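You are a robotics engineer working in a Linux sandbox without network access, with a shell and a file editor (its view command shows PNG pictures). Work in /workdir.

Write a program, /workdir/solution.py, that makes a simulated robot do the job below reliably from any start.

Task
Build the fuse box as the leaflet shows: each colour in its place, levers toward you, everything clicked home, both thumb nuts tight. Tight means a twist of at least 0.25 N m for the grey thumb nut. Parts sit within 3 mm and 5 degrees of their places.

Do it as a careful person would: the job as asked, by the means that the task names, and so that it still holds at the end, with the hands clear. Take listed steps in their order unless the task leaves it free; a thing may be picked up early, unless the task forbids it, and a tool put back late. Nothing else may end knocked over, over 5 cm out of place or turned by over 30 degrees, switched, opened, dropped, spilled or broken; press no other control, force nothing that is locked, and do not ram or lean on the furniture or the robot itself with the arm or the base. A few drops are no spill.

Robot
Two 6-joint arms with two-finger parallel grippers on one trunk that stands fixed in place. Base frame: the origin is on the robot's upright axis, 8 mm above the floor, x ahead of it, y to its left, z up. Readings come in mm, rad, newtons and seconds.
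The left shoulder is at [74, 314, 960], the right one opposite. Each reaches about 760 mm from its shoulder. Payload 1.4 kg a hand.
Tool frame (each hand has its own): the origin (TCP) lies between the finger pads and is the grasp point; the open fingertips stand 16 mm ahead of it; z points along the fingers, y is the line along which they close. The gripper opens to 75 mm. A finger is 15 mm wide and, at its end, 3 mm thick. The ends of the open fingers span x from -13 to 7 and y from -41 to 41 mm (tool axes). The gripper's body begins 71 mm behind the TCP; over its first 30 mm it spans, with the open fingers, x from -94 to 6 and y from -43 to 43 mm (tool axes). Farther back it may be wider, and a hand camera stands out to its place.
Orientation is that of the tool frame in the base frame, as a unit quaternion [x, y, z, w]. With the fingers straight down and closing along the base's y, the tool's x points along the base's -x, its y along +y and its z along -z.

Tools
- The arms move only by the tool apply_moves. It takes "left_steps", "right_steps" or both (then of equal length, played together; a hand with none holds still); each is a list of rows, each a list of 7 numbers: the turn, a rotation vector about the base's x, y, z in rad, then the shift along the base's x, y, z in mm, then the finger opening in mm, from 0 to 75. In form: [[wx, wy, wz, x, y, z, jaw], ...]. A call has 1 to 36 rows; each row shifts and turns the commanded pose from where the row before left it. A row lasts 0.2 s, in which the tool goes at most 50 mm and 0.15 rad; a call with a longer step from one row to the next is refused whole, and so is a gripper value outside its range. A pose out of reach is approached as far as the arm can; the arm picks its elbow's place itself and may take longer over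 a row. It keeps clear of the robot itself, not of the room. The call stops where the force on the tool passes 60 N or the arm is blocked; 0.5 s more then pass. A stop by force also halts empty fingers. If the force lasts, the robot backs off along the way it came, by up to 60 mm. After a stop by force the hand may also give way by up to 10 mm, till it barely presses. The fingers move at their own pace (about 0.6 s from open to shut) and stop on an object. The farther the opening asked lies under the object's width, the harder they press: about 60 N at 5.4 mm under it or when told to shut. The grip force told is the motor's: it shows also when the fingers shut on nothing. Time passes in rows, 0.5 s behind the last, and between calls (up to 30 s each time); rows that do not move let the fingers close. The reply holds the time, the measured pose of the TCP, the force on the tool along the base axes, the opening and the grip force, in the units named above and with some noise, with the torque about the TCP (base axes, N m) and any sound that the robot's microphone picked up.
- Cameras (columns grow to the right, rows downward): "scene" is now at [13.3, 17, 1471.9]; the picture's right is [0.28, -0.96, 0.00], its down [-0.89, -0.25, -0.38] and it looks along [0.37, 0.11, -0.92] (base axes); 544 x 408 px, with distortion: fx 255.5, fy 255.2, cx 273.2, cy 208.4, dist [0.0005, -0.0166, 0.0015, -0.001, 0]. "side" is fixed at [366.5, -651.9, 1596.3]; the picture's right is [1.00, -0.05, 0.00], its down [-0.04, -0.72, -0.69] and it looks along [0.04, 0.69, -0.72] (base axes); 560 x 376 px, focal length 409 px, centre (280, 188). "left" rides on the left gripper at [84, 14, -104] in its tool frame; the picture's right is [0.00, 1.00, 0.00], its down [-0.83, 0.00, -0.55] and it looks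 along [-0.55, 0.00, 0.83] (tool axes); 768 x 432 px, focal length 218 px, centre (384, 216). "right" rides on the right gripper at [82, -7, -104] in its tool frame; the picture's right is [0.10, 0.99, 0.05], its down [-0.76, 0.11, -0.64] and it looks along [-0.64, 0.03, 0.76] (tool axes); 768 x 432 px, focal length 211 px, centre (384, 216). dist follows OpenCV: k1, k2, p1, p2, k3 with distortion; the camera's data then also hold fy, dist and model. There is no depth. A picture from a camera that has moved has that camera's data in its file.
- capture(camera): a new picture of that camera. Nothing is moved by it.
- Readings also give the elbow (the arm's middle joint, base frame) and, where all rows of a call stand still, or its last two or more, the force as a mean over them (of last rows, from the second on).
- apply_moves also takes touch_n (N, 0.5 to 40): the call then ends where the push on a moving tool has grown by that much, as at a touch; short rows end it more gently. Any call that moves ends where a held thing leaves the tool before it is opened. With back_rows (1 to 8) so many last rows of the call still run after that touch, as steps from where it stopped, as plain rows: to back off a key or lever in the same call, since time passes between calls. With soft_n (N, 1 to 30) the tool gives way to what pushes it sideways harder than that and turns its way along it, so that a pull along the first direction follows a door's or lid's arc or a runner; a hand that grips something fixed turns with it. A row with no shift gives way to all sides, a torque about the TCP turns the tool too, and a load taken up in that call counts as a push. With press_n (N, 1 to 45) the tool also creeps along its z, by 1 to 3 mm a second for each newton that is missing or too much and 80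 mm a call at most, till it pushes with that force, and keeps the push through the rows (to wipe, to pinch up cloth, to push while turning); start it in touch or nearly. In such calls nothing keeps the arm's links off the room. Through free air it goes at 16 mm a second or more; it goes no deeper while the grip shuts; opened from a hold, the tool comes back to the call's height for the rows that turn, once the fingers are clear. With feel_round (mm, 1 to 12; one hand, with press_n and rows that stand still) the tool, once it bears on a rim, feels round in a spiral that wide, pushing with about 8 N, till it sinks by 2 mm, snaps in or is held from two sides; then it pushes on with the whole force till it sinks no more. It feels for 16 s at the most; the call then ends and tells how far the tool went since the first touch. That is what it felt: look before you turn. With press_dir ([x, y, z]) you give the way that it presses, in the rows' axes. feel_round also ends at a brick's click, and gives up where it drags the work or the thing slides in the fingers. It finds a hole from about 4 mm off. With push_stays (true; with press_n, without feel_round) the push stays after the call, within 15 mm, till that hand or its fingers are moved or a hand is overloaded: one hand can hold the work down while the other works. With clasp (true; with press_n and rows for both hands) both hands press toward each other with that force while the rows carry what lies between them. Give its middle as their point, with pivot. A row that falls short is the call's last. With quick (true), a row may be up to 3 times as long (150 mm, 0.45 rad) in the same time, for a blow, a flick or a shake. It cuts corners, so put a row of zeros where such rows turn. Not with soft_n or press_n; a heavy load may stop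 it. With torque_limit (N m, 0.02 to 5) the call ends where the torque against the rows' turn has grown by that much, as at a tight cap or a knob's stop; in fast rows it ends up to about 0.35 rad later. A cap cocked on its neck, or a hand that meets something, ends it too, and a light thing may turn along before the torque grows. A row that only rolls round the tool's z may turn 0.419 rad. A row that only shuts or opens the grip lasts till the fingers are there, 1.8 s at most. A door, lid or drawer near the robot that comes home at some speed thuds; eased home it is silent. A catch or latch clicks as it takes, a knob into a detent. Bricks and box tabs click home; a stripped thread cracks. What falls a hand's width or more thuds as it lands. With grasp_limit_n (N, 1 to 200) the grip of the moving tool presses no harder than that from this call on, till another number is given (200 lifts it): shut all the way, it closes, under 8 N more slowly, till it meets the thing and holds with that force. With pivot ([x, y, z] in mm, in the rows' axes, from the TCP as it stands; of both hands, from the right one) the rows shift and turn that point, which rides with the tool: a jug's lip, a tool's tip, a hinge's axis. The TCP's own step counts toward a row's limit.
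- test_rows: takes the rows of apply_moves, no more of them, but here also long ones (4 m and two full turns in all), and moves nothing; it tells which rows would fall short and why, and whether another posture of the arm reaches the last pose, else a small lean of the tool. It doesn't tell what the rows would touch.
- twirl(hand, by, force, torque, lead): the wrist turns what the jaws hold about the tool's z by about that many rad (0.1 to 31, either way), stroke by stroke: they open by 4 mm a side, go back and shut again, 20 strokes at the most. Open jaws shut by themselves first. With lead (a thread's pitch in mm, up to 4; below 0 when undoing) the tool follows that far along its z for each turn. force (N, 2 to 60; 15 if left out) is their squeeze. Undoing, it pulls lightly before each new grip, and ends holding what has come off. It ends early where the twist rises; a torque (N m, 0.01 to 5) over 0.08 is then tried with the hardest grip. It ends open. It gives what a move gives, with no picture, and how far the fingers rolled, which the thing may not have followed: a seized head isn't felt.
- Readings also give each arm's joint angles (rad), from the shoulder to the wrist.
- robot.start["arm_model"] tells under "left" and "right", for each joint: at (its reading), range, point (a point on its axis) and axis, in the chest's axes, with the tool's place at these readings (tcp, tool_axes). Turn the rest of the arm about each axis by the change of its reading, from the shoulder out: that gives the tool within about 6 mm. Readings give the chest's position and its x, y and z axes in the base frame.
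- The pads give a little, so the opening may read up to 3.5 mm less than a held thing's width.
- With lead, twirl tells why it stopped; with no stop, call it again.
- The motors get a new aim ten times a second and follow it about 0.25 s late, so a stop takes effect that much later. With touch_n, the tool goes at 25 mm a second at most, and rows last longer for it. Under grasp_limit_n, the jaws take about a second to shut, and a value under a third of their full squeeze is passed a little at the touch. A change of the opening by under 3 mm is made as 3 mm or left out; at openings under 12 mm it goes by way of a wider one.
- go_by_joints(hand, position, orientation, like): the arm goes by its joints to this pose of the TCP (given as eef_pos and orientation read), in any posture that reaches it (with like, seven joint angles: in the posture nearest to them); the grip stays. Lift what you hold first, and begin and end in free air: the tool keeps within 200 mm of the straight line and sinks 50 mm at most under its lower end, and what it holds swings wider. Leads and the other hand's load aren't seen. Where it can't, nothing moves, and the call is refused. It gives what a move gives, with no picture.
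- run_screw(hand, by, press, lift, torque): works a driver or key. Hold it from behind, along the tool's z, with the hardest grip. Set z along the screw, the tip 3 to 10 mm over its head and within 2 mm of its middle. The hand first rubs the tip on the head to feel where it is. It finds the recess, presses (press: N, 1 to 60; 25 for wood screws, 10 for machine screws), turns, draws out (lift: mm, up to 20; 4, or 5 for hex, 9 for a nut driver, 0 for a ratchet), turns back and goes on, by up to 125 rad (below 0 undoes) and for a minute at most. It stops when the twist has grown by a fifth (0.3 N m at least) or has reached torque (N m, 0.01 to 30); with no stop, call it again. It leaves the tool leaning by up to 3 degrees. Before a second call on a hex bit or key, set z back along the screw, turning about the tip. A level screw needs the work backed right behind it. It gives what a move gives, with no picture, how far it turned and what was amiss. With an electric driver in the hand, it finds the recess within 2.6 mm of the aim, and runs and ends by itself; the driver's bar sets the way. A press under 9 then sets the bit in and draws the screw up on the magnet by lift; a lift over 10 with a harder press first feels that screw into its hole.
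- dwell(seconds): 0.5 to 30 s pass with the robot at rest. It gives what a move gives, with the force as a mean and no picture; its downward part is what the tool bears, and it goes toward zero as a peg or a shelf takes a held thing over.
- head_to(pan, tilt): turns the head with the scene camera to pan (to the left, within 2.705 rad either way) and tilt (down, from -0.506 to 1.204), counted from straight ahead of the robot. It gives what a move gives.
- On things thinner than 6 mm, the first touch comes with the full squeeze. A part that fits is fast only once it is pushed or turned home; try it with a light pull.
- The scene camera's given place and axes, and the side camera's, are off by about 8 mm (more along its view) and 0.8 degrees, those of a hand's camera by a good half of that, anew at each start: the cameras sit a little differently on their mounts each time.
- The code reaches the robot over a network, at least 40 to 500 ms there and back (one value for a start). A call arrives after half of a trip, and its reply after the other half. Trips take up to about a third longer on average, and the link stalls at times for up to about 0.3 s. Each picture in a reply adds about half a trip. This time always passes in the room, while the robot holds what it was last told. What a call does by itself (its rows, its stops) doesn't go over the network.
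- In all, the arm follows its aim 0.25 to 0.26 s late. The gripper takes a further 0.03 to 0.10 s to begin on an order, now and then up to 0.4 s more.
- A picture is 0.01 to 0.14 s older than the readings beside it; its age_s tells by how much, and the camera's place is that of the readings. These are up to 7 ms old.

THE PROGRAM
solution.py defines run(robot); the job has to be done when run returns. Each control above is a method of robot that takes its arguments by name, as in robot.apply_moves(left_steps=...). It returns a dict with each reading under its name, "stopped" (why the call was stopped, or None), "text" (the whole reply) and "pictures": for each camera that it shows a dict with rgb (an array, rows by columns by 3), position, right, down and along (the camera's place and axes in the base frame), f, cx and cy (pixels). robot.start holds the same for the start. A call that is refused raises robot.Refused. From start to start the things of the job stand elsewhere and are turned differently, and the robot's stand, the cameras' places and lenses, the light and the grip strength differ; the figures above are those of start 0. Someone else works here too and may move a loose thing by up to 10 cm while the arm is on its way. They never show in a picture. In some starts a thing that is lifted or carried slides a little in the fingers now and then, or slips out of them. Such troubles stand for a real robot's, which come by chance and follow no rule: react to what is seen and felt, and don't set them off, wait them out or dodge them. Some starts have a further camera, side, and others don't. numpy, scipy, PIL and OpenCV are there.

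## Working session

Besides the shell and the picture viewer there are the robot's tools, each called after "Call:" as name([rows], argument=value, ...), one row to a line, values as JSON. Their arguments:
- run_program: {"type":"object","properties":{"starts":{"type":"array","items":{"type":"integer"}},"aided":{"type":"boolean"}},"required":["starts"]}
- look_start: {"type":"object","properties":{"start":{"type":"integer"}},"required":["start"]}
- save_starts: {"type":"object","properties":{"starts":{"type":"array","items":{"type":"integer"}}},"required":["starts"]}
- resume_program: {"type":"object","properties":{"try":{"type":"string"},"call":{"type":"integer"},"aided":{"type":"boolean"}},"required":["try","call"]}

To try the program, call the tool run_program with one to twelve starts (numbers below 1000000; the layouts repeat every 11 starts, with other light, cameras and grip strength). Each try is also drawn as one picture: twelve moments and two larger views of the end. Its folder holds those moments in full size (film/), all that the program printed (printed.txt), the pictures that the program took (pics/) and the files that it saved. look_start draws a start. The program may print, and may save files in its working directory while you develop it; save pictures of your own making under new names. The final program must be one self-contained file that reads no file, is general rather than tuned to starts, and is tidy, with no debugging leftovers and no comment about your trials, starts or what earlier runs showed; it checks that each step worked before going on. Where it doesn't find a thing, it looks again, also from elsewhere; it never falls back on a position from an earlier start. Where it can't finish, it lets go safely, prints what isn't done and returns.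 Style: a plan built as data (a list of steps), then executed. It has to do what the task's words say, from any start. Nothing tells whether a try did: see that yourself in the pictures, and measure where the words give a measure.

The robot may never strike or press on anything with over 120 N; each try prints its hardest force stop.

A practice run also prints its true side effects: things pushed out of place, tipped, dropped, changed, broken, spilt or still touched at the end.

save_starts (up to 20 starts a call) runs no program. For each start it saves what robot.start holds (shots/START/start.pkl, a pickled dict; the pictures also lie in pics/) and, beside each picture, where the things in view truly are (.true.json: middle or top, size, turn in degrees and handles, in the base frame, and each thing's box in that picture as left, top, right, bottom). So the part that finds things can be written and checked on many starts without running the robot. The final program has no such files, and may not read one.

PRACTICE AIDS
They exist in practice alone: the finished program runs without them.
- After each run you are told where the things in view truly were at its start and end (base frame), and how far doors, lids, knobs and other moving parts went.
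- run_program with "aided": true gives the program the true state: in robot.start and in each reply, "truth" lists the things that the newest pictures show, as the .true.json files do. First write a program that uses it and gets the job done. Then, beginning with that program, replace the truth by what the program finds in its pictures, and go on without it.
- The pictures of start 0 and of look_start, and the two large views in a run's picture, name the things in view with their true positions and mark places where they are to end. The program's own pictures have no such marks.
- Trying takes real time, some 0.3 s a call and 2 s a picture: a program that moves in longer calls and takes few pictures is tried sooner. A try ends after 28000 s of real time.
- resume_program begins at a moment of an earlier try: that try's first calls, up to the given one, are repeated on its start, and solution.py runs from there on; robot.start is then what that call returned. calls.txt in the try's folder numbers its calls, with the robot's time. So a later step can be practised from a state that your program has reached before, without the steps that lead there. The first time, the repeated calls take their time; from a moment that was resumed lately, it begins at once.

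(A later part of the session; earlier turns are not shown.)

```bash
cd /workdir && cat src/h_plan.py
```

```text
# --------------------------------------------------------------------------------------------
# Free space, grasps and routes
# --------------------------------------------------------------------------------------------

def skin(solids, spacing):
    """Points all over the faces of some solids."""
    points = []
    for low, high, _ in solids:
        sides = [(low[i - 1], low[i], high[i], high[i - 1]) for i in range(len(low))]
        for a, b, c, d in sides + [ring[::len(ring) // 4] for ring in (low, high)]:
            u, v = (np.linspace(0, 1, int(np.linalg.norm(ends, axis=1).max() / spacing) + 2)
                    for ends in ([b - a, c - d], [d - a, c - b]))
            u, v = u[:, None, None], v[:, None]
            points.append(((a + u * (b - a)) * (1 - v) + (d + u * (c - d)) * v).reshape(-1, 3))
    return np.unique(np.vstack(points).round(1), axis=0).astype(np.float32)


@cache
def hand_points():
    """Groups of points on a shut hand: where, how they move with the opening, and which margins they want."""
    body = palm_model(0)[2:] + [block((68, 97), 24, (-122, -88), 'hand'), drum(-44, 0, 42, (-205, -130), 'hand', 8)]
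    groups = [(skin(fingers_model(0, [0]), 3), 0.5, (0, 1, 2)), (skin(fingers_model(0, [1]), 5), 0.5, (0, 1, 2)),
              (skin(fingers_model(0, [2, 3]), 10), 0.5, (2, 3, 3)), (skin(body, 16), 0, (3, 4, 4))]
    return [(points.T, np.sign(points[:, 1]) * np.float32(rate), margins) for points, rate, margins in groups]


class Relief:
    """The heights of some items over a grid of 1 mm, grown by each of several margins (aside, up)."""
    MARGINS = ((1, 0), (2, 0), (4, 0), (8, 8), (16, 16))

    def __init__(self, items, frame):
        self.into = inv(frame)
        corners = np.vstack([apply(self.into @ T, shape.corners) for shape, T in items])
        self.into = shift(*(20 - np.floor(corners.min(0)[:2])), 0) @ self.into
        heights = np.full((np.ptp(corners, axis=0)[:2] + 42).astype(int), -1e4, np.float32)
        for shape, T in items:
            corners, planes = apply(self.into @ T, shape.corners), shape.planes @ inv(self.into @ T)
            for s in range(len(shape.solids)):
                self._raise(heights, corners[slice(*shape.first_corner[s:s + 2])],
                            planes[slice(*shape.first_face[s:s + 2])])
        self.grown = [cv2.dilate(heights, np.ones((2 * aside + 1,) * 2, np.uint8)) + up for aside, up in self.MARGINS]

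    @staticmethod
    def _raise(heights, corners, planes):
        (x0, y0, _), (x1, y1, _) = corners.min(0).astype(int), corners.max(0).astype(int) + 2
        x, y = np.ogrid[x0:x1, y0:y1]
        outline = cv2.convexHull(corners[:, :2].astype(np.float32))[:, 0]
        top = np.full((x1 - x0, y1 - y0), corners[:, 2].max(), np.float32)
        for a, b, c, d in planes[planes[:, 2] > 0.2]:
            np.minimum(top, -a / c * x - (b * y + d) / c, out=top)
        for (ax, ay), (bx, by) in zip(outline, np.roll(outline, -1, 0)):
            top[(bx - ax) * (y - ay) < (by - ay) * (x - ax)] = -1e4
        np.maximum(heights[x0:x1, y0:y1], top, out=heights[x0:x1, y0:y1])

    def _over(self, points, margins):
        """For each margin, the heights over it of points given by pose, axis and point."""
        rows, columns = self.grown[0].shape
        x, y = (np.clip(points[:, k] + 0.5, 0, top - 1).astype(np.int32) for k, top in enumerate((rows, columns)))
        cell = x * columns + y
        return [points[:, 2] - self.grown[m].take(cell) for m in margins]

    def over(self, poses, points, margin):
        M = self.into @ poses
        return self._over(M[:, :3, :3] @ points.T + M[:, :3, 3:], [margin])[0]

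    def cost(self, poses, openings, least=0):
        """How tight it is for a hand at each pose: zero if it is well clear, infinite if it would touch."""
        M, openings = (self.into @ poses)[:, :3].astype(np.float32), np.broadcast_to(np.float32(openings), len(poses))
        cost = np.zeros(len(poses))
        for points, rate, margins in hand_points():
            left = np.flatnonzero(np.isfinite(cost))
            places = M[left, :, :3] @ points + M[left, :, 3:] + (M[left, :, 1] * openings[left, None])[..., None] * rate
            touch, tight, near = (h.min(1) for h in self._over(places, [max(m, least) for m in margins]))
            cost[left] += np.where(touch < 0, np.inf, 1.5 * (tight < 0) + 0.7 * (near < 0))
        return cost


TIP = 14.8
PAD = np.array([[-5.9, TIP], [5.8, TIP], [7.6, 1.8], [-17.5, 1.8]])     # its outline in the tool's x and z
PAD_MIDDLE = np.array([-1.5, 0, 8.5])


class Grasps:
    """The ways to hold a kind of part: tool poses in its frame, with widths, openings and costs."""

    def __init__(self, kind, scale):
        self.shape = Shape(kind.solids, scale)
        found = [grasp for patch in kind.patches for grasp in self._on_patch(patch, scale)]
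        teeth = [grasp for x in kind.gaps for grasp in self._on_teeth(x, scale)]
        self.poses, self.widths, self.skews, self.costs = map(np.array, zip(*found, *teeth))
        self.by_teeth = np.arange(len(self.poses)) >= len(found)
        self.openings = np.maximum(self.widths + 9, 15)
        self.points = self.poses[:, :3] @ [*PAD_MIDDLE, 1]
        self.costs += kind.heft * np.linalg.norm(self.points - self.shape.middle, axis=1)

    @staticmethod
    def _on_patch(patch, scale):
        ranges = np.array([span(patch.x), span(patch.y), span(patch.z)]) * scale
        axis = 'xyz'.index(patch.axis)
        plane, width = [(axis + 1) % 3, (axis + 2) % 3], np.ptp(ranges[axis])
        pad = np.mgrid[-17:8, -0.5:TIP:1].reshape(2, -1).T
        pad = pad[(pad[:, 0] > 0.9 * pad[:, 1] - 19.1) & (pad[:, 0] < 7.9 - 0.14 * pad[:, 1])]
        sizes = np.ptp(ranges[plane], axis=1)
        enough = min(70, 0.25 * sizes.prod(), 5 * sizes.min())
        for angle, sign in itertools.product(np.arange(24) * 15 * DEG, (-1, 1)):
            y, z = sign * np.eye(3)[axis], [np.cos(angle), np.sin(angle)] @ np.eye(3)[plane]
            R = np.c_[np.cross(y, z), y, z]
            choices = []
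            for k in plane:
                size, ahead = np.ptp(ranges[k]), np.sign(z[k])
                count = 1 if size < 36 else 3 if size < 90 else 7
                spots = ranges[k].mean() + (np.arange(count) - count // 2) * (size - 16) / max(count - 1, 1)
                choices.append(list(spots - R[k] @ PAD_MIDDLE))
                if size < 36 and abs(z[k]) > 0.2:
                    lead = (ahead * PAD @ R[k, ::2]).max()
                    depths = [size - 0.7, size - 2.5] if size < 15 else [7, 11, 15]
                    choices[-1] += [ranges[k].mean() + ahead * (depth - size / 2 - lead) for depth in depths]
            for place in itertools.product(*choices):
                on = pad @ R[plane][:, ::2].T + place
                on = on[((on > ranges[plane, 0]) & (on < ranges[plane, 1])).all(1)]
                if len(on) >= enough:
                    G = pose(R, ranges.mean(1))
                    G[plane, 3] = place
                    yield G, width, patch.skews, patch.cost + 150 / len(on)

    @staticmethod
    def _on_teeth(x, scale):
        """Fingertips beside two teeth of a comb that lies flat, just clear of the ground and of its back."""
        for lean, heading in itertools.product(range(16, 46, 3), (90, -90)):
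            T = turn('z', heading) @ turn('y', 180 - lean)
            _, y, z = apply(T, skin(fingers_model(0, [0]), 0.5)).T
            T = shift(x * scale, 2.2 - y[z < z.min() + 5.2].min(), 0.5 - 2.8 * scale - z.min()) @ T
            yield turn('x', -90) @ T, (PITCH + 5.6) * scale, '', 9.0

    @cache
    def _open(self, up):
        R = pose(Rotation.align_vectors([UP], [up])[0].as_matrix())
        return np.isfinite(Relief([(self.shape, R)], np.eye(4)).cost(R @ self.poses, self.openings))

    def askew(self, T, degrees):
        """Tool poses and openings for a part at T, swung about a line through the pads where that is allowed."""
        tools, pads = T @ self.poses, apply(T, self.points)
        for axis, direction in zip('xy', T[:3].T):
            some = self.skews == axis
            tools[some, :3, :3] = spin(direction * degrees * DEG) @ tools[some, :3, :3]
        tools[:, :3, 3] = pads - tools[:, :3, :3] @ PAD_MIDDLE
        return tools, self.openings + (self.skews == 'y') * 14 * abs(np.tan(degrees * DEG))

    def open_at(self, T):
        """Which grasps can be reached from above, as far as the part itself goes, when it has this pose."""
        k = np.argmax(abs(T[2, :3]))
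        return self._open(tuple(np.eye(3)[k] * np.sign(T[2, k]))) & (self.poses[:, :3, 2] @ T[2, :3] < -0.2)


@cache
def grasps_of(kind, scale):
    return Grasps(KINDS[kind], scale)


def sits_well(world, part):
    """Whether a part sits in the fingers about as its grasp has it."""
    pads = shift(PAD_MIDDLE)
    distance, angle = apart(inv(part.rel) @ pads, grasps_of(part.kind, world.scale).poses[part.grasp] @ pads)
    return distance < 4 and angle < 7


def flat_pose(world, part):
    """A part's pose, set exactly on the ground, if it is seen to lie there on its broadest face."""
    T, size = part.pose, part.shape.high - part.shape.low
    normal = T[:3, size.argmin()] * np.sign(T[2, size.argmin()])
    centre = np.r_[part.centre[:2], world.ground(part.centre)[0] + size.min() / 2]
    flat = pose(spin(np.cross(normal, UP)) @ T[:3, :3], centre) @ shift(-part.shape.middle)
    return flat if normal[2] > 0.98 and abs(apply(flat - T, part.shape.corners)[:, 2]).max() < 5 else None


def raised(T, height):
    return shift(0, 0, height) @ T


def reach_cost(hand, poses):
    q, margin = hand.reach(poses)
    return np.where((margin > 3) & (np.sin(q[..., 4]) > 0.3), 10 / np.maximum(margin, 3), np.inf)


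BALLS = np.array([[-2, 0, 5, 16], [-10, 0, -20, 23], [-20, 0, -50, 33], [-38, 0, -86, 69], [-42, 0, -160, 66],
                  [80, 0, -105, 28]], float)     # centres and radii of balls that hold a hand


def hand_balls(poses):
    return [(poses[:, :3] @ [x, y, z, 1], radius) for x, y, z, radius in BALLS]


def arm_balls(side, poses):
    points = linkage(side, joints(side, poses)[0])[1]
    return hand_balls(poses) + [(points[:, 2] + k / 5 * (points[:, 3] - points[:, 2]), radius)
                                for k, radius in enumerate((75, 55, 50, 58, 78, 82))]


def least_gap(first, second):
    """The least distance between two sets of balls, for each pair of their poses."""
    return np.min([cdist(a, b) - r - s for a, r in first for b, s in second], axis=0)


@dataclass
class Leg:
    """One action on a part's way: 'drag', 'pick', 'lay', 'pass' or 'fit'."""
    action: str
    pose: np.ndarray = None     # of the part; for 'fit' it is counted from the part's place
    hand: Hand = None           # the hand that takes it
    grasp: int = None
    skew: float = 0.0
    tool: np.ndarray = None     # the tool's pose on it, and the way by which it is dragged
    way: np.ndarray = None
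    cost: float = 0.0
    then: 'Leg' = None          # what follows if the part comes to sit in the fingers as meant


class Route:
    """Finds the next leg for a part.  A hold is a hand and a grasp; costs are arrays over all holds."""
    DRAG, LAY, PASS = 3.0, 6.0, 14.0

    def __init__(self, world, part, goal, shunned):
        self.world, self.part, self.goal, self.kind = world, part, goal, KINDS[part.kind]
        self.grasps, self.hands = grasps_of(part.kind, world.scale), list(world.hands.values())
        self.relief, self.poses = world.relief([part]), self.grasps.poses.copy()
        self.taking = self.grasps.costs + np.zeros((2, 1))
        for hand, grasp in shunned:
            self.taking[self.hands.index(hand)] += 4 * np.exp(-self.unlike(self.poses[grasp]) / 15)
        self.held, self.flat = None, flat_pose(world, part)
        if part.parent in self.hands:
            self.held = self.hands.index(part.parent), part.grasp
            if not sits_well(world, part):
                self.poses[part.grasp] = inv(part.rel)

    def unlike(self, G):
        return np.linalg.norm((self.poses - G)[:, :3] * [30, 30, 30, 1], axis=(1, 2))

    def at(self, T, relief, skew=None):
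        """The cost of each hold when the part has this pose."""
        cost, some = np.full((2, len(self.poses)), np.inf), self.grasps.open_at(T)
        tools, openings = T @ self.poses, self.grasps.openings
        if skew is not None:
            tools, openings = self.grasps.askew(T, skew)
            tools, some = off_ground(self.world, tools, openings), some & ((self.grasps.skews != '') | (skew == 0))
        if self.held:
            own = tools[self.held[1]]
            some[self.held[1]] = own[2, 2] < -0.1 and abs(own[2, 1]) < 0.45
        some = np.flatnonzero(some)
        for i, hand in enumerate(self.hands):
            cost[i, some] = np.maximum(reach_cost(hand, tools[some]), reach_cost(hand, raised(tools[some], 35)))
        if relief:
            some = np.flatnonzero(np.isfinite(cost).any(0))
            cost[:, some] += np.maximum(relief.cost(tools[some], openings[some]), relief.cost(tools[some], self.grasps.widths[some]))
        return cost + 1.5 * (1 + tools[:, 2, 2])

    def pick_ups(self, place, skews=(0, -6, 6, -13, 13, -20, 20, -27, 27, -34, 34)):
        """The ways to take the part from a place: its pose (or a twin), a skew, and the costs."""
        return [(place @ twin, skew, self.at(place @ twin, self.relief, skew) + self.taking + skew ** 2 / 100)
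                for twin in self.kind.twins for skew in (skews if any(self.grasps.skews) else [0])]

    def slides(self):
        """The ways in which the part can slide over level ground, each in two stretches; short ones first."""
        shape, axes = self.part.shape, self.world.board.pose[:3, :2].T
        foot = apply(self.flat, skin([block(*zip(shape.low + 4, shape.high - 4), 'hand')], 8)) * [1, 1, 0]
        foot[:, 2] -= np.median(self.relief.over(np.eye(4)[None], foot, 0))
        grid = np.moveaxis(np.mgrid[-70:71, -20:21], 0, -1) * 10
        poses = np.array([shift(step @ axes) for step in grid.reshape(-1, 2)])
        close, wide = (self.relief.over(poses, foot, margin).reshape(*grid.shape[:2], -1) for margin in (0, 4))
        narrow = (close.min(2) > -0.6) & (close.max(2) < 2.5)
        roomy = narrow & (wide.min(2) > -16.6)

        def reached(free, axis):
            blocks = np.cumsum(~free, axis)
            return free & (blocks == blocks.take([free.shape[axis] // 2], axis))

        ways = []
        for first, second in ((0, 1), (1, 0)):
            ends = reached(narrow, first).take([narrow.shape[second] // 2], second) & reached(roomy, second)
            ways += [(end[first] * axes[first], end[second] * axes[second]) for end in grid[ends] if end[first] and not (end % 20).any()]
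        return sorted(ways, key=lambda way: np.linalg.norm(way, axis=1).sum())

    def drag(self, limit):
        """A leg that slides the part toward a place where it is taken at a cost under the limit."""
        best = None
        for way in self.slides():
            cost = self.DRAG + np.linalg.norm(way, axis=1).sum() / 60
            if cost + self.taking.min() > limit:
                break
            cost += min(costs.min() for *_, costs in self.pick_ups(shift(sum(way)) @ self.flat, (0, -20, 20)))
            leg = cost < limit and self.fingertip_leg(way[0])
            if leg:
                best, limit, leg.cost = leg, cost, cost + self.LAY
        return best

    def fingertip_leg(self, way):
        """The leg in which a fingertip on the part's bulkiest solid draws it farthest along a straight way."""
        shape, T, legs = self.part.shape, self.flat, []
        centre, half = (a[np.argmax(shape.boxes[1].prod(1))] for a in shape.boxes)
        length, ahead = min(np.linalg.norm(way), 200), unit(way)
        points = np.unique(centre + np.outer(np.linspace(-1, 1, 9), np.maximum(half - 13.5, 0) * (half == half.max())), axis=0)
        points = apply(T, points) - 0.3 * (shape.high - shape.low).min() * ahead     # so that it does not tip over
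        points[:, 2] -= Relief([(shape, T)], np.eye(4)).over(np.eye(4)[None], points, 2)[0]
        for hand in self.hands:
            tools = np.vstack([on_tiptoe(facing(hand.side, point + ahead * length / 3) @ LEANS, point) for point in points])
            costs = np.zeros(len(tools))
            for distance in np.arange(0, length + 1, 10):
                poses = shift(ahead * distance) @ tools
                cost = np.maximum(reach_cost(hand, poses), reach_cost(hand, raised(poses, -12))) + 3 * (1 + tools[:, 2, 2])
                cost[np.isfinite(cost)] += self.relief.cost(poses[np.isfinite(cost)], 0, 1)
                tools, costs = tools[np.isfinite(cost)], np.maximum(cost, costs)[np.isfinite(cost)]
                tools, costs = tools[np.argsort(costs)[:600]], np.sort(costs)[:600]
                if distance and len(costs):
                    legs.append(Leg('drag', T, hand, tool=tools[0], way=ahead * distance, cost=costs[0] + 8 * length / distance))
        return min(legs, key=lambda leg: leg.cost, default=None)

    def free_places(self, rest):
        """Poses on free level ground for the part, lying in this way."""
        shape, board = self.part.shape, self.world.board.pose
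        spots = np.mgrid[250:520:20, -460:461:20, 0:1].reshape(3, -1).T.astype(float)
        spots[:, 2] = self.world.ground(spots)[0]
        poses = np.array([shift(spot) for spot in spots])
        ring = skin([drum(0, 0, min(shape.radius, 60) + 45, (30, 31), 'hand', 8)], 25)
        crowded = 90 * (self.relief.over(poses, ring, 4).min(1) < 0)
        foot = skin([block(*abs(apply(rest, shape.corners)[:, :2]).max(0), (0, 0), 'hand')], 12)
        for heading in range(0, 360, 30):
            poses[:, :3, :3] = (board @ turn('z', heading))[:3, :3]
            level = self.relief.over(poses, foot, 3).min(1) > -9
            borne = self.relief.over(poses, foot * 0.9, 0).max(1) < 1
            for anchor in ([350, 0], [360, 220], [360, -220]):
                cost = np.where(level & borne, np.linalg.norm(spots[:, :2] - anchor, axis=1) + crowded, np.inf)
                if np.isfinite(cost.min()):
                    yield poses[np.argmin(cost)] @ rest

    def resting(self, turned):
        """The pose of the part, so turned, on level ground at the origin."""
        T = pose(turned[:3, :3]) @ shift(-self.part.shape.middle)
        return raised(T, -apply(T, self.part.shape.corners)[:, 2].min())

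    def lay_bys(self):
        """Poses in which the part could be laid to be taken anew, with rough costs."""
        floor = Relief([(Shape([block(270, 270, (-9, 0), 'wood')]), np.eye(4))], np.eye(4))
        for rest in map(self.resting, self.kind.lays or self.kind.rests):
            low = floor.cost(rest @ self.poses, self.grasps.openings)
            yield from ((T, self.at(T, None) + low) for T in self.free_places(rest))

    def put_down(self):
        """A leg that lays a held part on free ground, as low as it can be brought, however it then falls."""
        hand, found = self.part.parent, []
        for pitch in range(-60, 46, 15):
            rest = self.resting(turn('y', 180 - pitch) @ self.part.rel)
            rest = raised(rest, max(2 - apply(rest @ inv(self.part.rel), hand.fingers.shape.corners)[:, 2].min(), 0))
            poses = np.array(list(self.free_places(rest))).reshape(-1, 4, 4)
            tools = poses @ inv(self.part.rel)
            costs = reach_cost(hand, tools) + self.relief.cost(tools, hand.width + 9) + apply(rest, self.part.shape.middle)[2] / 3
            found += [Leg('lay', T, cost=cost) for T, cost in zip(poses, costs)]
        return min(found, key=lambda leg: leg.cost)

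    def passes(self, givers, value):
        """For the holds in `givers`: the cost onward if the other hand takes the part in the air, and how."""
        air = np.tile(shift(400, 0, self.world.board.pose[2, 3] + 190), (500, 1, 1))
        air[:, :3, :3] = Rotation.random(len(air), random_state=0).as_matrix()
        air = air @ shift(-self.part.shape.middle)
        cost, legs = np.full(value.shape, np.inf), {}
        for i, j in ((0, 1), (1, 0)):
            onward = value[j] + self.taking[j]
            gives, takes = np.flatnonzero(givers[i]), np.argsort(onward)[:min(300, np.isfinite(onward).sum())]
            if not len(gives) or not len(takes):
                continue
            ease = []
            for hand, some in ((self.hands[i], gives), (self.hands[j], takes)):
                tools = air[:, None] @ self.poses[some]
                inward = -np.sign(ROOT[hand.side][1]) * tools[..., 1, 2]
                ease.append((reach_cost(hand, tools) < 0.4) & (tools[..., 2, 2] < -0.15) & (inward > 0.1))
            common = ease[0].T.astype(np.float32) @ ease[1]
            room = least_gap(hand_balls(self.poses[gives]), hand_balls(self.poses[takes]))
            total = np.where((common > 0) & (room > 3), onward[takes] + 15 / np.maximum(room, 3) + 2 / (common + 1), np.inf)
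            for a, b in enumerate(total.argmin(1)):
                cost[i, gives[a]] = total[a, b] + self.PASS
                legs[i, gives[a]] = Leg('pass', air[np.argmax(ease[0][:, a] & ease[1][:, b])], self.hands[j], takes[b])
        return cost, legs

    def next_leg(self):
        pick_ups = [] if self.held else self.pick_ups(self.part.pose if self.flat is None else self.flat)
        start = np.min([cost for *_, cost in pick_ups] + [self.taking + np.inf], axis=0)
        if self.held:
            start[self.held] = 0
        elif self.flat is not None and start.min() > self.taking.min() + self.DRAG + 2 and (leg := self.drag(start.min())):
            return leg
        off_middle = np.linalg.norm((self.grasps.points - self.part.shape.middle)[:, :2], axis=1)
        ends = np.array([self.at(self.goal @ twin, self.relief) for twin in self.kind.twins])
        ends += 0.03 * (off_middle - off_middle.min()) + 2 * (1 + self.poses[:, 2, 2])
        value = ends.min(0)
        stages = [(value, lambda hold: Leg('fit', self.kind.twins[ends[:, hold[0], hold[1]].argmin()]))]
        if (start + value).min() > start.min() + value.min() + self.LAY or not np.isfinite((start + value).min()):
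            stages += self.detours(start, value)
        value, leg_for = min(stages, key=lambda stage: (start + stage[0]).min())
        hold = np.unravel_index(np.argmin(start + value), value.shape)
        if not np.isfinite(start[hold] + value[hold]):
            return None
        if self.held:
            leg = leg_for(hold)
        else:
            T, skew, _ = min(pick_ups, key=lambda way: way[2][hold])
            leg = Leg('pick', T, self.hands[hold[0]], hold[1], skew, then=leg_for(hold))
        leg.cost = start[hold] + value[hold]
        return leg

    def detours(self, start, direct):
        """The costs onward with ever more changes of hold, each with a function that tells the first of them."""
        poses, costs = map(np.array, zip(*self.lay_bys()))
        checked, stages = set(), []

        def lay(value):
            while True:
                onward = (costs + value + self.taking).min((1, 2)) + self.LAY
                total = costs + onward[:, None, None]
                best = np.argmin((total + start).min((1, 2)))
                if best in checked:
                    stages.append((total.min(0), lambda hold: Leg('lay', poses[total[:, hold[0], hold[1]].argmin()])))
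                    return np.minimum(value, total.min(0))
                checked.add(best)
                costs[best] = self.at(poses[best], self.relief)

        once = lay(direct)
        value = lay(once)
        if (start + value).min() > start.min() + direct.min() + self.PASS + self.LAY:
            givers = np.isfinite(start) | np.isfinite(costs).any(0) & (self.taking < self.taking.min() + 5)
            cost, legs = self.passes(givers & (once > direct.min() + self.PASS), once)
            stages.append((cost, lambda hold: legs[hold]))
            lay(lay(np.minimum(value, cost)))
        return stages


def facing(side, point):
    """The tool at a point, fingers down, camera toward the arm's root."""
    x, y, _ = np.asarray(point) - ROOT[side]
    return shift(point) @ turn('z', np.arctan2(y, x) / DEG) @ turn('y', 180)


LEANS = np.array([turn('x', side) @ turn('y', -pitch) @ turn('z', roll) for side in (0, -12, 12, -24, 24)
                  for pitch in range(0, 57, 4) for roll in range(-105, 106, 15)])      # of a tool that faces a point


def lowest_tip(tools):
    """The point (tool frame) with which the shut fingertips would touch level ground."""
    return np.clip(-8 * tools[..., 2, :3], -1, 1) * [5.8, 2.4, 0] + TIP * UP


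def on_tiptoe(tools, point):
    """The tool poses, shifted so that their shut fingertips touch a point."""
    tools = tools.copy()
    tools[:, :3, 3] = point - np.einsum('nij,nj->ni', tools[:, :3, :3], lowest_tip(tools))
    return tools


def off_ground(world, tools, openings):
    """The tool poses, raised a little where the fingertips would scrape."""
    tools, cant = tools.copy(), abs(tools[:, 2, 1])
    tips = tools[:, 2, 3] + (tools[:, 2, :3:2] @ PAD.T).min(1) - cant * (openings / 2 + 3.4)
    tools[:, 2, 3] += np.clip(world.ground(tools[:, :3] @ [0, 0, TIP, 1])[0] + 0.2 - tips, 0, 1.5 + 12 * cant)
    return tools
```

```bash
cd /workdir && cat src/i_move.py src/e_arm.py
```

```text
# --------------------------------------------------------------------------------------------
# Moving and looking
# --------------------------------------------------------------------------------------------

TOUCH = 5.5     # N; an upward force over this is more than the joints' friction
DETOURS = [(0, 0), (60, 0), (0, 60), (60, 60), (120, 0), (0, 120), (120, 60)]   # toward the arm's root, away from the other hand


class Setback(Exception):
    """An action did not work out; the step looks again and tries anew."""


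def between(A, B, mm, degrees=6.0):
    """Poses on the straight way from A to B, at most so far apart."""
    distance, angle = apart(A, B)
    count = int(max(distance / mm, angle / degrees)) + 1
    return [nudge(A, gap(A, B) * (k + 1) / count) for k in range(count)]


def swing(side, a, b, mm=42.0, degrees=7.8):
    """Poses on the way from one set of joint angles to another, at most so far apart."""
    poses = linkage(side, np.linspace(a, b, 21))[0]
    distance, angle = np.max([apart(A, B) for A, B in zip(poses, poses[1:])], axis=0) * 20
    return list(linkage(side, np.linspace(a, b, int(max(distance / mm, angle / degrees)) + 2)[1:])[0])


class Crew:
    """The robot's two hands at work in the world."""

    def __init__(self, robot):
        self.robot, self.world = robot, World(robot.start)
        self.hands = list(self.world.hands.values())
        self.snaps = 0

    def other(self, hand):
        return self.hands[hand is self.hands[0]]

    def play(self, hand, aims, rest=1, slack=10, **options):
        """Leads the hand through these aims, which are poses as the arm reads them.  Returns the last reply."""
        aims = [hand.aim, *aims]
        aims += aims[-1:] * rest
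        rows = [[*np.roll(gap(A, B), 3).tolist(), float(hand.jaw)] for A, B in zip(aims, aims[1:])]
        for first in range(0, len(rows), 36):
            reply = self.robot.apply_moves(**{hand.side + '_steps': rows[first:first + 36]}, **options)
            hand.aim = aims[min(first + 36, len(rows))]
            self.snaps += any(word in reply['text'].partition('heard')[2] for word in ('snap', 'click'))
            for each in self.hands:
                each.read(reply)
            reached = reading_pose(reply, hand.side)
            if reply['stopped'] or 'out of reach' in reply['text'] or apart(reached, hand.aim)[0] > slack + 2.5 * abs(hand.force[2]):
                hand.aim = reached
                if not options:
                    raise Setback(f"the {hand.side} arm {reply['stopped'] or 'fell short'}")
                break
        return reply

    def open(self, hand, width, **options):
        hand.jaw = min(width, 75.0)
        self.play(hand, [], rest=2, **options)

    def aim_for(self, hand, T):
        """The aim that brings the tool truly to a pose, or as near to it as the arm reaches."""
        for _ in range(60):
            q, margin = hand.reach(T)
            if margin > 1:
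                return linkage(hand.side, q)[0]
            if (q > LOWEST + 0.01).all() and (q < HIGHEST - 0.01).all():
                T = shift(-3 * unit((apply(T, WRIST) - ROOT[hand.side]) * [1, 1, 0])) @ T
            else:
                q = np.clip(q, LOWEST + 0.03, HIGHEST - 0.03)
                T = nudge(T, gap(T, linkage(hand.side, q + hand.arm.bends(q))[0] @ hand.rel) * [0, 0, 0, 0.3, 0.3, 0.3])
        raise Setback('a pose is out of reach')

    def aimed_pose(self, hand):
        """Where the tool would truly be if it were at its aim."""
        q = joints(hand.side, hand.aim)[0]
        return linkage(hand.side, q + hand.arm.bends(q))[0] @ hand.rel

    def straight(self, hand, A, B, pace):
        aims = [self.aim_for(hand, T) for T in [A] + between(A, B, pace)]
        return [T for a, b in zip(aims, aims[1:]) for T in between(a, b, 40)]

    def line(self, hand, T, pace=20.0, **options):
        return self.play(hand, self.straight(hand, self.aimed_pose(hand), T, pace), **options)

    def step(self, hand, vector, pace=20.0, **options):
        return self.line(hand, shift(vector) @ self.aimed_pose(hand), pace, **options)

    def settle(self, hand, T, tolerance, points=None, tries=8):
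        """Corrects the aim till the points (tool frame) are where this pose has them.  Returns their miss."""
        points = np.array([[0, -15, TIP], [0, 15, TIP]]) if points is None else points
        for attempt in range(tries + 1):
            miss = np.linalg.norm((apply(T, points) - apply(hand.pose, points)) * [1, 1, 0.5], axis=1).max()
            if miss < tolerance * (1 + 0.05 * attempt) or attempt == tries or self.held_up(hand):
                return miss
            self.line(hand, nudge(self.aimed_pose(hand), gap(hand.pose, T) * (0.9 if miss > 2 else 0.65)))

    def held_up(self, hand):
        """Whether something keeps the hand from its aim."""
        return hand.force[2] > TOUCH or np.linalg.norm(gap(hand.pose, self.aimed_pose(hand))[:2]) > 4

    def room_between(self, hand, poses, sunk=0.0):
        """For each pose of a hand, about its distance from the other arm, even if that sinks so far.

        The robot keeps its arms apart as it reads them, so that counts as well as where they truly are."""
        other = self.other(hand)
        true = [poses, np.array([other.pose, raised(other.pose, -sunk)])]
        read = [linkage(each.side, each.reach(T)[0])[0] for each, T in zip((hand, other), true)]
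        return np.min([least_gap(arm_balls(hand.side, A), arm_balls(other.side, B)) for A, B in (true, read)], axis=(0, 2))

    def free(self, hand, poses, relief):
        """Whether the hand, with what it holds, is well clear of everything at each pose."""
        poses, part = np.array(poses), self.world.held_by(hand)
        clear = np.isfinite(relief.cost(poses, hand.width, 3) + relief.cost(poses, max(hand.jaw, hand.width), 3))
        if part:
            clear &= relief.over(poses @ part.rel, skin(part.shape.solids, 12), 3).min(1) > 0
        return clear

    def clear_above(self, hand, T, relief):
        """The lowest pose over T at which the hand is well clear."""
        poses = [raised(T, height) for height in range(0, 200, 4)]
        return poses[np.argmax(np.r_[self.free(hand, poses, relief)[:-1], True])]

    def way_to(self, hand, T, relief, sunk=0.0):
        """Aims that take the hand to a pose that is well clear, over what is in the way and round the other arm."""
        start = self.aimed_pose(hand)
        lifted = self.clear_above(hand, start, relief)
        rooms = self.room_between(hand, np.array([lifted, T]), sunk)
        enough = min(rooms[0] - 3, max(rooms[1] - 3, -5), 14 + sunk / 2)

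        def detour(end, room, inward, aside, level):
            wrist = apply(end, WRIST)
            ways = unit(np.array([ROOT[hand.side] - wrist, wrist - apply(self.other(hand).pose, WRIST)]) * [1, 1, 0])
            return shift([inward, aside] @ ways * (room < 200) + max(level - end[2, 3], 0) * UP) @ end

        for sideways, extra in itertools.product(DETOURS, (-np.inf, 0, 25, 50, 80, 120, 170)):
            level = max(lifted[2, 3], T[2, 3]) + extra
            A, B = (detour(end, room, *sideways, level) for end, room in zip((lifted, T), rooms))
            up = self.straight(hand, start, lifted, 25) + self.straight(hand, lifted, A, 25)
            a, b = (joints(hand.side, aim)[0] for aim in (up[-1], self.aim_for(hand, B)))
            way = swing(hand.side, a + hand.arm.bends(a), b + hand.arm.bends(b), 10, 4)
            way = np.array(between(lifted, A, 10) + way + between(B, T, 10)[:-1])
            if self.room_between(hand, way, sunk).min() > enough and self.free(hand, raised(way, 2), relief).all():
                return up + swing(hand.side, a, b) + self.straight(hand, B, T, 25)

    def travel(self, hand, T, relief):
        aims = self.way_to(hand, T, relief)
        if not aims:
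            raise Setback(f'there is no free way for the {hand.side} hand')
        self.play(hand, aims)

    def park(self, hand):
        T = facing(hand.side, [240, 520 * np.sign(ROOT[hand.side][1]), 970])
        if apart(hand.aim, T)[0] > 60:
            self.travel(hand, T, self.world.relief())

    def photo(self, hand):
        view = View(self.robot.capture(camera=hand.side)['pictures'][hand.side])
        view.develop(hand.gain, hand.palette)
        return view

    def look(self, hand, *things):
        """Takes a picture and corrects the estimates by it.  The things named may have slid."""
        view = self.photo(hand)
        self.world.enter(hand, view)
        for thing in things:
            self.world.catch_up(hand, view, thing)
        self.world.observe(hand, view)
        return view

    def examine(self, hand, part):
        """Looks at a part from near by, to make sure of where and which way round it is."""
        view = self.look(hand, part)
        view.own = [item for item in view.own if item[0] is not part.shape]
        search = Search([view], self.world, [part])
        if part.shown >= 25:
            if not isinstance(part.parent, Hand) and (part.support < 0.12 or search.has_moved(part)):
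                self.world.lose(part)
                raise Setback(f'the {part.kind} is not where it was')
            if not self.make_out(search, part):
                raise Setback(f'the {part.kind} is another way round')
        return view

    def make_out(self, search, part):
        """Adds what the views tell about which way round a part is.  Tells whether the estimate stands."""
        poses, odds = search.rivals(part)
        part.doubts = np.maximum(part.doubts + odds, -1)
        if part.doubts.max() < 0.02:
            return True
        self.world.put(part, poses[part.doubts.argmax()], part.parent, spread(1.0, 40 / part.shape.radius))
        part.doubts = np.array([-min(part.doubts.max(), 0.15)])
        return False

    def vantage(self, hand, target, distance, relief, toward=UP, unlike=()):
        """A tool pose whose camera sees the target from about this distance and direction, and its cost."""
        turns = np.array([turn('x', side) @ turn('y', -pitch) @ turn('z', roll) for side in (-50, -25, 0, 25, 50)
                          for pitch in range(-15, 61, 15) for roll in range(-105, 106, 30)])
        rays = unit(np.array([[0, -0.3, 1], [-0.5, -0.25, 1], [0.5, -0.25, 1]]))
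        factors = np.repeat([1, 1.25, 1.55, 1.9], len(rays))
        aims = apply(hand.camera.rel, np.tile(rays, (4, 1)) * distance * factors[:, None])
        poses = (facing(hand.side, target) @ turns[:, None] @ np.array([shift(-aim) for aim in aims])).reshape(-1, 4, 4)
        sight = (poses @ hand.camera.rel)[:, :3, 3] - target
        cost = 3 * np.tile(factors, len(turns)) - 4 * unit(sight) @ unit(toward) + reach_cost(hand, poses) * 2
        cost += 0.15 * abs(hand.reach(poses)[0] - hand.arm.q).max(1)
        for view in unlike:
            cost += 2.5 * np.exp(-(np.linalg.norm(unit(sight) - unit(view.pose[:3, 3] - target), axis=1) / 0.5) ** 2)
        some = np.argsort(cost)[:min(600, np.isfinite(cost).sum())]
        line = target + unit(sight[some])[:, None] * np.arange(25, 150, 8)[:, None]
        cost[some] += 4 * (relief.over(np.eye(4)[None], line.reshape(-1, 3), 0).reshape(len(some), -1).min(1) < 0)
        for centre, radius in zip(apply(self.other(hand).pose, BALLS[2:, :3]), BALLS[2:, 3]):
            cost[some] += 2 * (np.linalg.norm(line - centre, axis=2).min(1) < 0.8 * radius)
        return poses[some], cost[some]

    def look_at(self, hand, target, distance, blind=False, **wishes):
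        """Brings the camera before a target.  `blind`: keeps over the height that any part may have."""
        self.go_before(hand, target, distance, blind, **wishes)
        return self.look(hand)

    def go_before(self, hand, target, distance, blind=False, **wishes):
        world = self.world
        poses, cost = self.vantage(hand, target, distance, world.relief(), **wishes)
        extra = [(Shape([block(600, 330, (0, blind), 'unknown')]), world.board.pose)] if blind else []
        extra += [(part.shape, part.pose) for part in [world.held_by(self.other(hand))] if part]
        relief = world.relief(extra=extra)
        if not world.held_by(hand):
            hand.jaw = 15.0
        room = self.room_between(hand, poses, 25)
        cost += relief.cost(poses, 15, 4) + np.where(room > 32, 40 / np.maximum(room, 32), np.inf)
        for k in np.argsort(cost)[:min(40, np.isfinite(cost).sum()):8]:
            aims = self.way_to(hand, poses[k], relief, 25)
            if aims:
                return self.play(hand, aims)
        raise Setback('there is no place to look from')

    def find_kit(self):
        """Finds the box roughly with the head's camera."""
        world = self.world
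        for pan in (None, 0, -0.4, 0.4):
            if pan is not None:
                self.robot.head_to(pan=pan, tilt=1.1)
            view = View(self.robot.capture(camera='scene')['pictures']['scene'])
            likeness, T = find_base(view, world.kit_shapes(), shift(480, 0, 748) @ turn('z', -90), 360, range(-40, 41, 4))
            if likeness > 0.45:
                world.put(world.board, T, None, spread(0, 0))
                world.put(world.base, T, world.board, spread(0, 0))
                return world.doubt()
        raise Setback('the box is not in sight')

    def tour(self, hand):
        """The spots that a hand looks at in a survey, with distances and directions."""
        k = -np.sign(ROOT[hand.side][1])
        spots = [(0, 0, 330, 0.3, -0.6), (0, 0, 280, 0.9, 0), (0, 0, 280, -0.3, -0.6), (70, 190, 250, 0, 0),
                 (230, 130, 260, -0.3, -0.1), (380, 130, 260, 0.5, -0.2), (400, -30, 260, 0.4, -0.2),
                 (300, -40, 250, 0, -0.7), (200, -70, 250, -0.2, 0)]
        board = self.world.board.pose
        return [(apply(board, [k * x, y, 10]), distance, board[:3, :3] @ [k * a, b, 1]) for x, y, distance, a, b in spots]

    def survey(self):
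        """Learns the arms' errors, the kit's size and colours, and where the parts lie."""
        world, taken = self.world, []
        for hand in self.hands:
            home = facing(hand.side, [240, 520 * np.sign(ROOT[hand.side][1]), 970])
            self.play(hand, swing(hand.side, joints(hand.side, hand.aim)[0], joints(hand.side, home)[0]))
        self.find_kit()
        for hand in self.hands:
            for number, (target, distance, toward) in enumerate(self.tour(hand)):
                self.go_before(hand, target, distance, 95 if number else 130, toward=toward)
                view = self.photo(hand)
                world.enter(hand, view)
                if number == 0 or number < 3 and not world.base.seen:
                    world.assume(hand, world.base, find_base(view, world.kit_shapes(), world.base.pose, 90, range(-9, 10, 3))[1])
                world.observe(hand, view)
                taken.append((hand, hand.width, view))
            self.park(hand)
            hand.gain, hand.palette = learn_colours([view for each, _, view in taken if each is hand], world.items())
        world.doubt()
        for hand, width, view in taken:
            parked = hand.arm.q
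            view.develop(hand.gain, hand.palette)
            hand.open_to(width)
            world.enter(hand, view)
            world.observe(hand, view)
            hand.arm.read(parked)
        world.fix_scale()
        search = Search([view for *_, view in taken], world)
        search.explain(world.items()[:-1])
        T, support = search.settle(Shape(leaflet_model(208, 'white')), world.scenery()[-1][1], (12, 12, 8, 5, 3))
        if support > 0.15:
            world.leaflet_rel = inv(world.board.pose) @ T
        self.spot(search, world.parts)

    def spot(self, search, parts):
        """Finds these parts in the search's views.  Devices that lie on their side are told apart last."""
        world = self.world
        for lying in (False, True):
            for part in parts:
                kind = KINDS[part.kind]
                if part.rel is not None:
                    continue
                search.explain(world.items())
                rests = kind.rests[:1] if part.kind in ROW and not lying else kind.rests
                T = search.find(part, rests, kind.paints + ('white',) * (lying and part.kind in ROW), 0.35 if lying else 0.45)
                if T is not None:
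                    world.put(part, T, world.board, spread(1.0, 40 / part.shape.radius))
                    part.doubts = np.array([kind.unlikeliness(T) - kind.unlikeliness(T @ A) for A in kind.look_alikes])
                    self.make_out(search, part)

# --------------------------------------------------------------------------------------------
# The arms' geometry
# --------------------------------------------------------------------------------------------

SIDES = ('left', 'right')
ROOT = {'left': np.array([60, 300, 959.9]), 'right': np.array([60, -300, 959.9])}
UPPER, FORE, BEND, LINK = 264.0, np.hypot(60, 245), np.arctan2(60, 245), 74.0
WRIST = np.array([-44.0, 0.0, -166.3])      # the wrist's centre in the tool frame
LOWEST = np.array([-2.58, -1.535, 0.035, -1.535, 0.035, -2.059])
HIGHEST = np.array([2.58, 2.059, 3.054, 1.535, 3.106, 2.059])
GIVE = np.array([0.17, 0.16, 0.15, 2.5, 4.5, 4.5]) * DEG      # how far each motor yields to 1 N m
RESERVE = 10.0      # of the reach stays unused, because a straight arm strays from its readings
STRETCHED = np.array([0, 1.0, 1.2, 0.6, 1.57, 0])     # a usual posture at work


def dot(a, b):
    return (a * b).sum(-1)


def joints(side, T, bends=0):
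    """The joint angles for tool poses, and how far (about mm) these lie within the arm's reach."""
    x, z = T[..., :3, 0], T[..., :3, 2]
    wrist = T[..., :3, 3] + T[..., :3, :3] @ WRIST - ROOT[side]
    out = unit(wrist * [1, 1, 0])
    lean = np.arctan2(dot(z, out), z[..., 2]) % (2 * np.pi)
    r, h = dot(wrist, out) - 20 - LINK * np.sin(lean), wrist[..., 2] - LINK * np.cos(lean)
    elbow = np.arccos(np.clip((r * r + h * h - UPPER ** 2 - FORE ** 2) / (2 * UPPER * FORE), -1, 1))
    shoulder = np.arctan2(r, h) - np.arctan2(FORE * np.sin(elbow), UPPER + FORE * np.cos(elbow))
    hinge = np.cos(lean)[..., None] * out - np.sin(lean)[..., None] * UP
    q = np.stack([np.arctan2(out[..., 1], out[..., 0]), shoulder, elbow + BEND, lean - shoulder - elbow - BEND,
                  np.arccos(np.clip(dot(z, np.cross(UP, out)), -1, 1)),
                  np.arctan2(dot(np.cross(hinge, x), z), dot(hinge, x))], -1) - bends
    return q, np.minimum(UPPER + FORE - RESERVE - np.hypot(r, h), 150 * np.minimum(q - LOWEST, HIGHEST - q).min(-1))


def linkage(side, q):
    """For joint angles: the tool's pose, and a point on each joint's axis and that axis."""
    q = np.moveaxis(np.asarray(q, float), -1, 0)[..., None]
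    out = np.concatenate([np.cos(q[0]), np.sin(q[0]), 0 * q[0]], -1)
    across = np.cross(UP, out)

    def toward(angle):
        return np.sin(angle) * out + np.cos(angle) * UP

    lean = q[1] + q[2] + q[3]
    shoulder = ROOT[side] + 20 * out
    elbow = shoulder + UPPER * toward(q[1])
    fore = elbow + FORE * toward(q[1] + q[2] - BEND)
    wrist = fore + LINK * toward(lean)
    hinge = toward(lean + np.pi / 2)
    z = np.sin(q[4]) * toward(lean) + np.cos(q[4]) * across
    x = np.cos(q[5]) * hinge + np.sin(q[5]) * np.cross(z, hinge)
    T = np.zeros(out.shape[:-1] + (4, 4))
    T[..., :3, :3], T[..., 3, 3] = np.stack([x, np.cross(z, x), z], -1), 1
    T[..., :3, 3] = wrist - T[..., :3, :3] @ WRIST
    points = np.stack([ROOT[side] + 0 * out, shoulder, elbow, fore, wrist, wrist], -2)
    return T, points, np.stack([UP + 0 * out, across, across, across, hinge, z], -2)


def torques(side, q):
    """About the torque of the arm's own weight on each joint, in N m."""
    T, points, axes = linkage(side, q)
    masses = [(1.2, 1, points[1:3].mean(0)), (0.9, 2, points[2:4].mean(0)), (0.5, 3, points[3:5].mean(0)),
              (0.75, 5, apply(T, [-40, 0, -105]))]
    return sum(dot(axes, np.cross(centre - points, -UP)) * kg * 0.00981 * (np.arange(6) <= last)
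               for kg, last, centre in masses)


def leverage(side, q, point):
    """The torque on each joint (N m) for 1 N along each axis, at a point of the tool."""
    T, points, axes = linkage(side, q)
    return np.cross(axes, apply(T, point) - points) / 1000


def braced(side, aim, force, point):
    """The aim with which the arm stays where it is under a force at a point of the tool."""
    q = joints(side, shift(-0.3 * force * UP) @ aim)[0]
    return linkage(side, np.clip(q - GIVE * (leverage(side, q, point) @ force), LOWEST + 0.01, HIGHEST - 0.01))[0]
```

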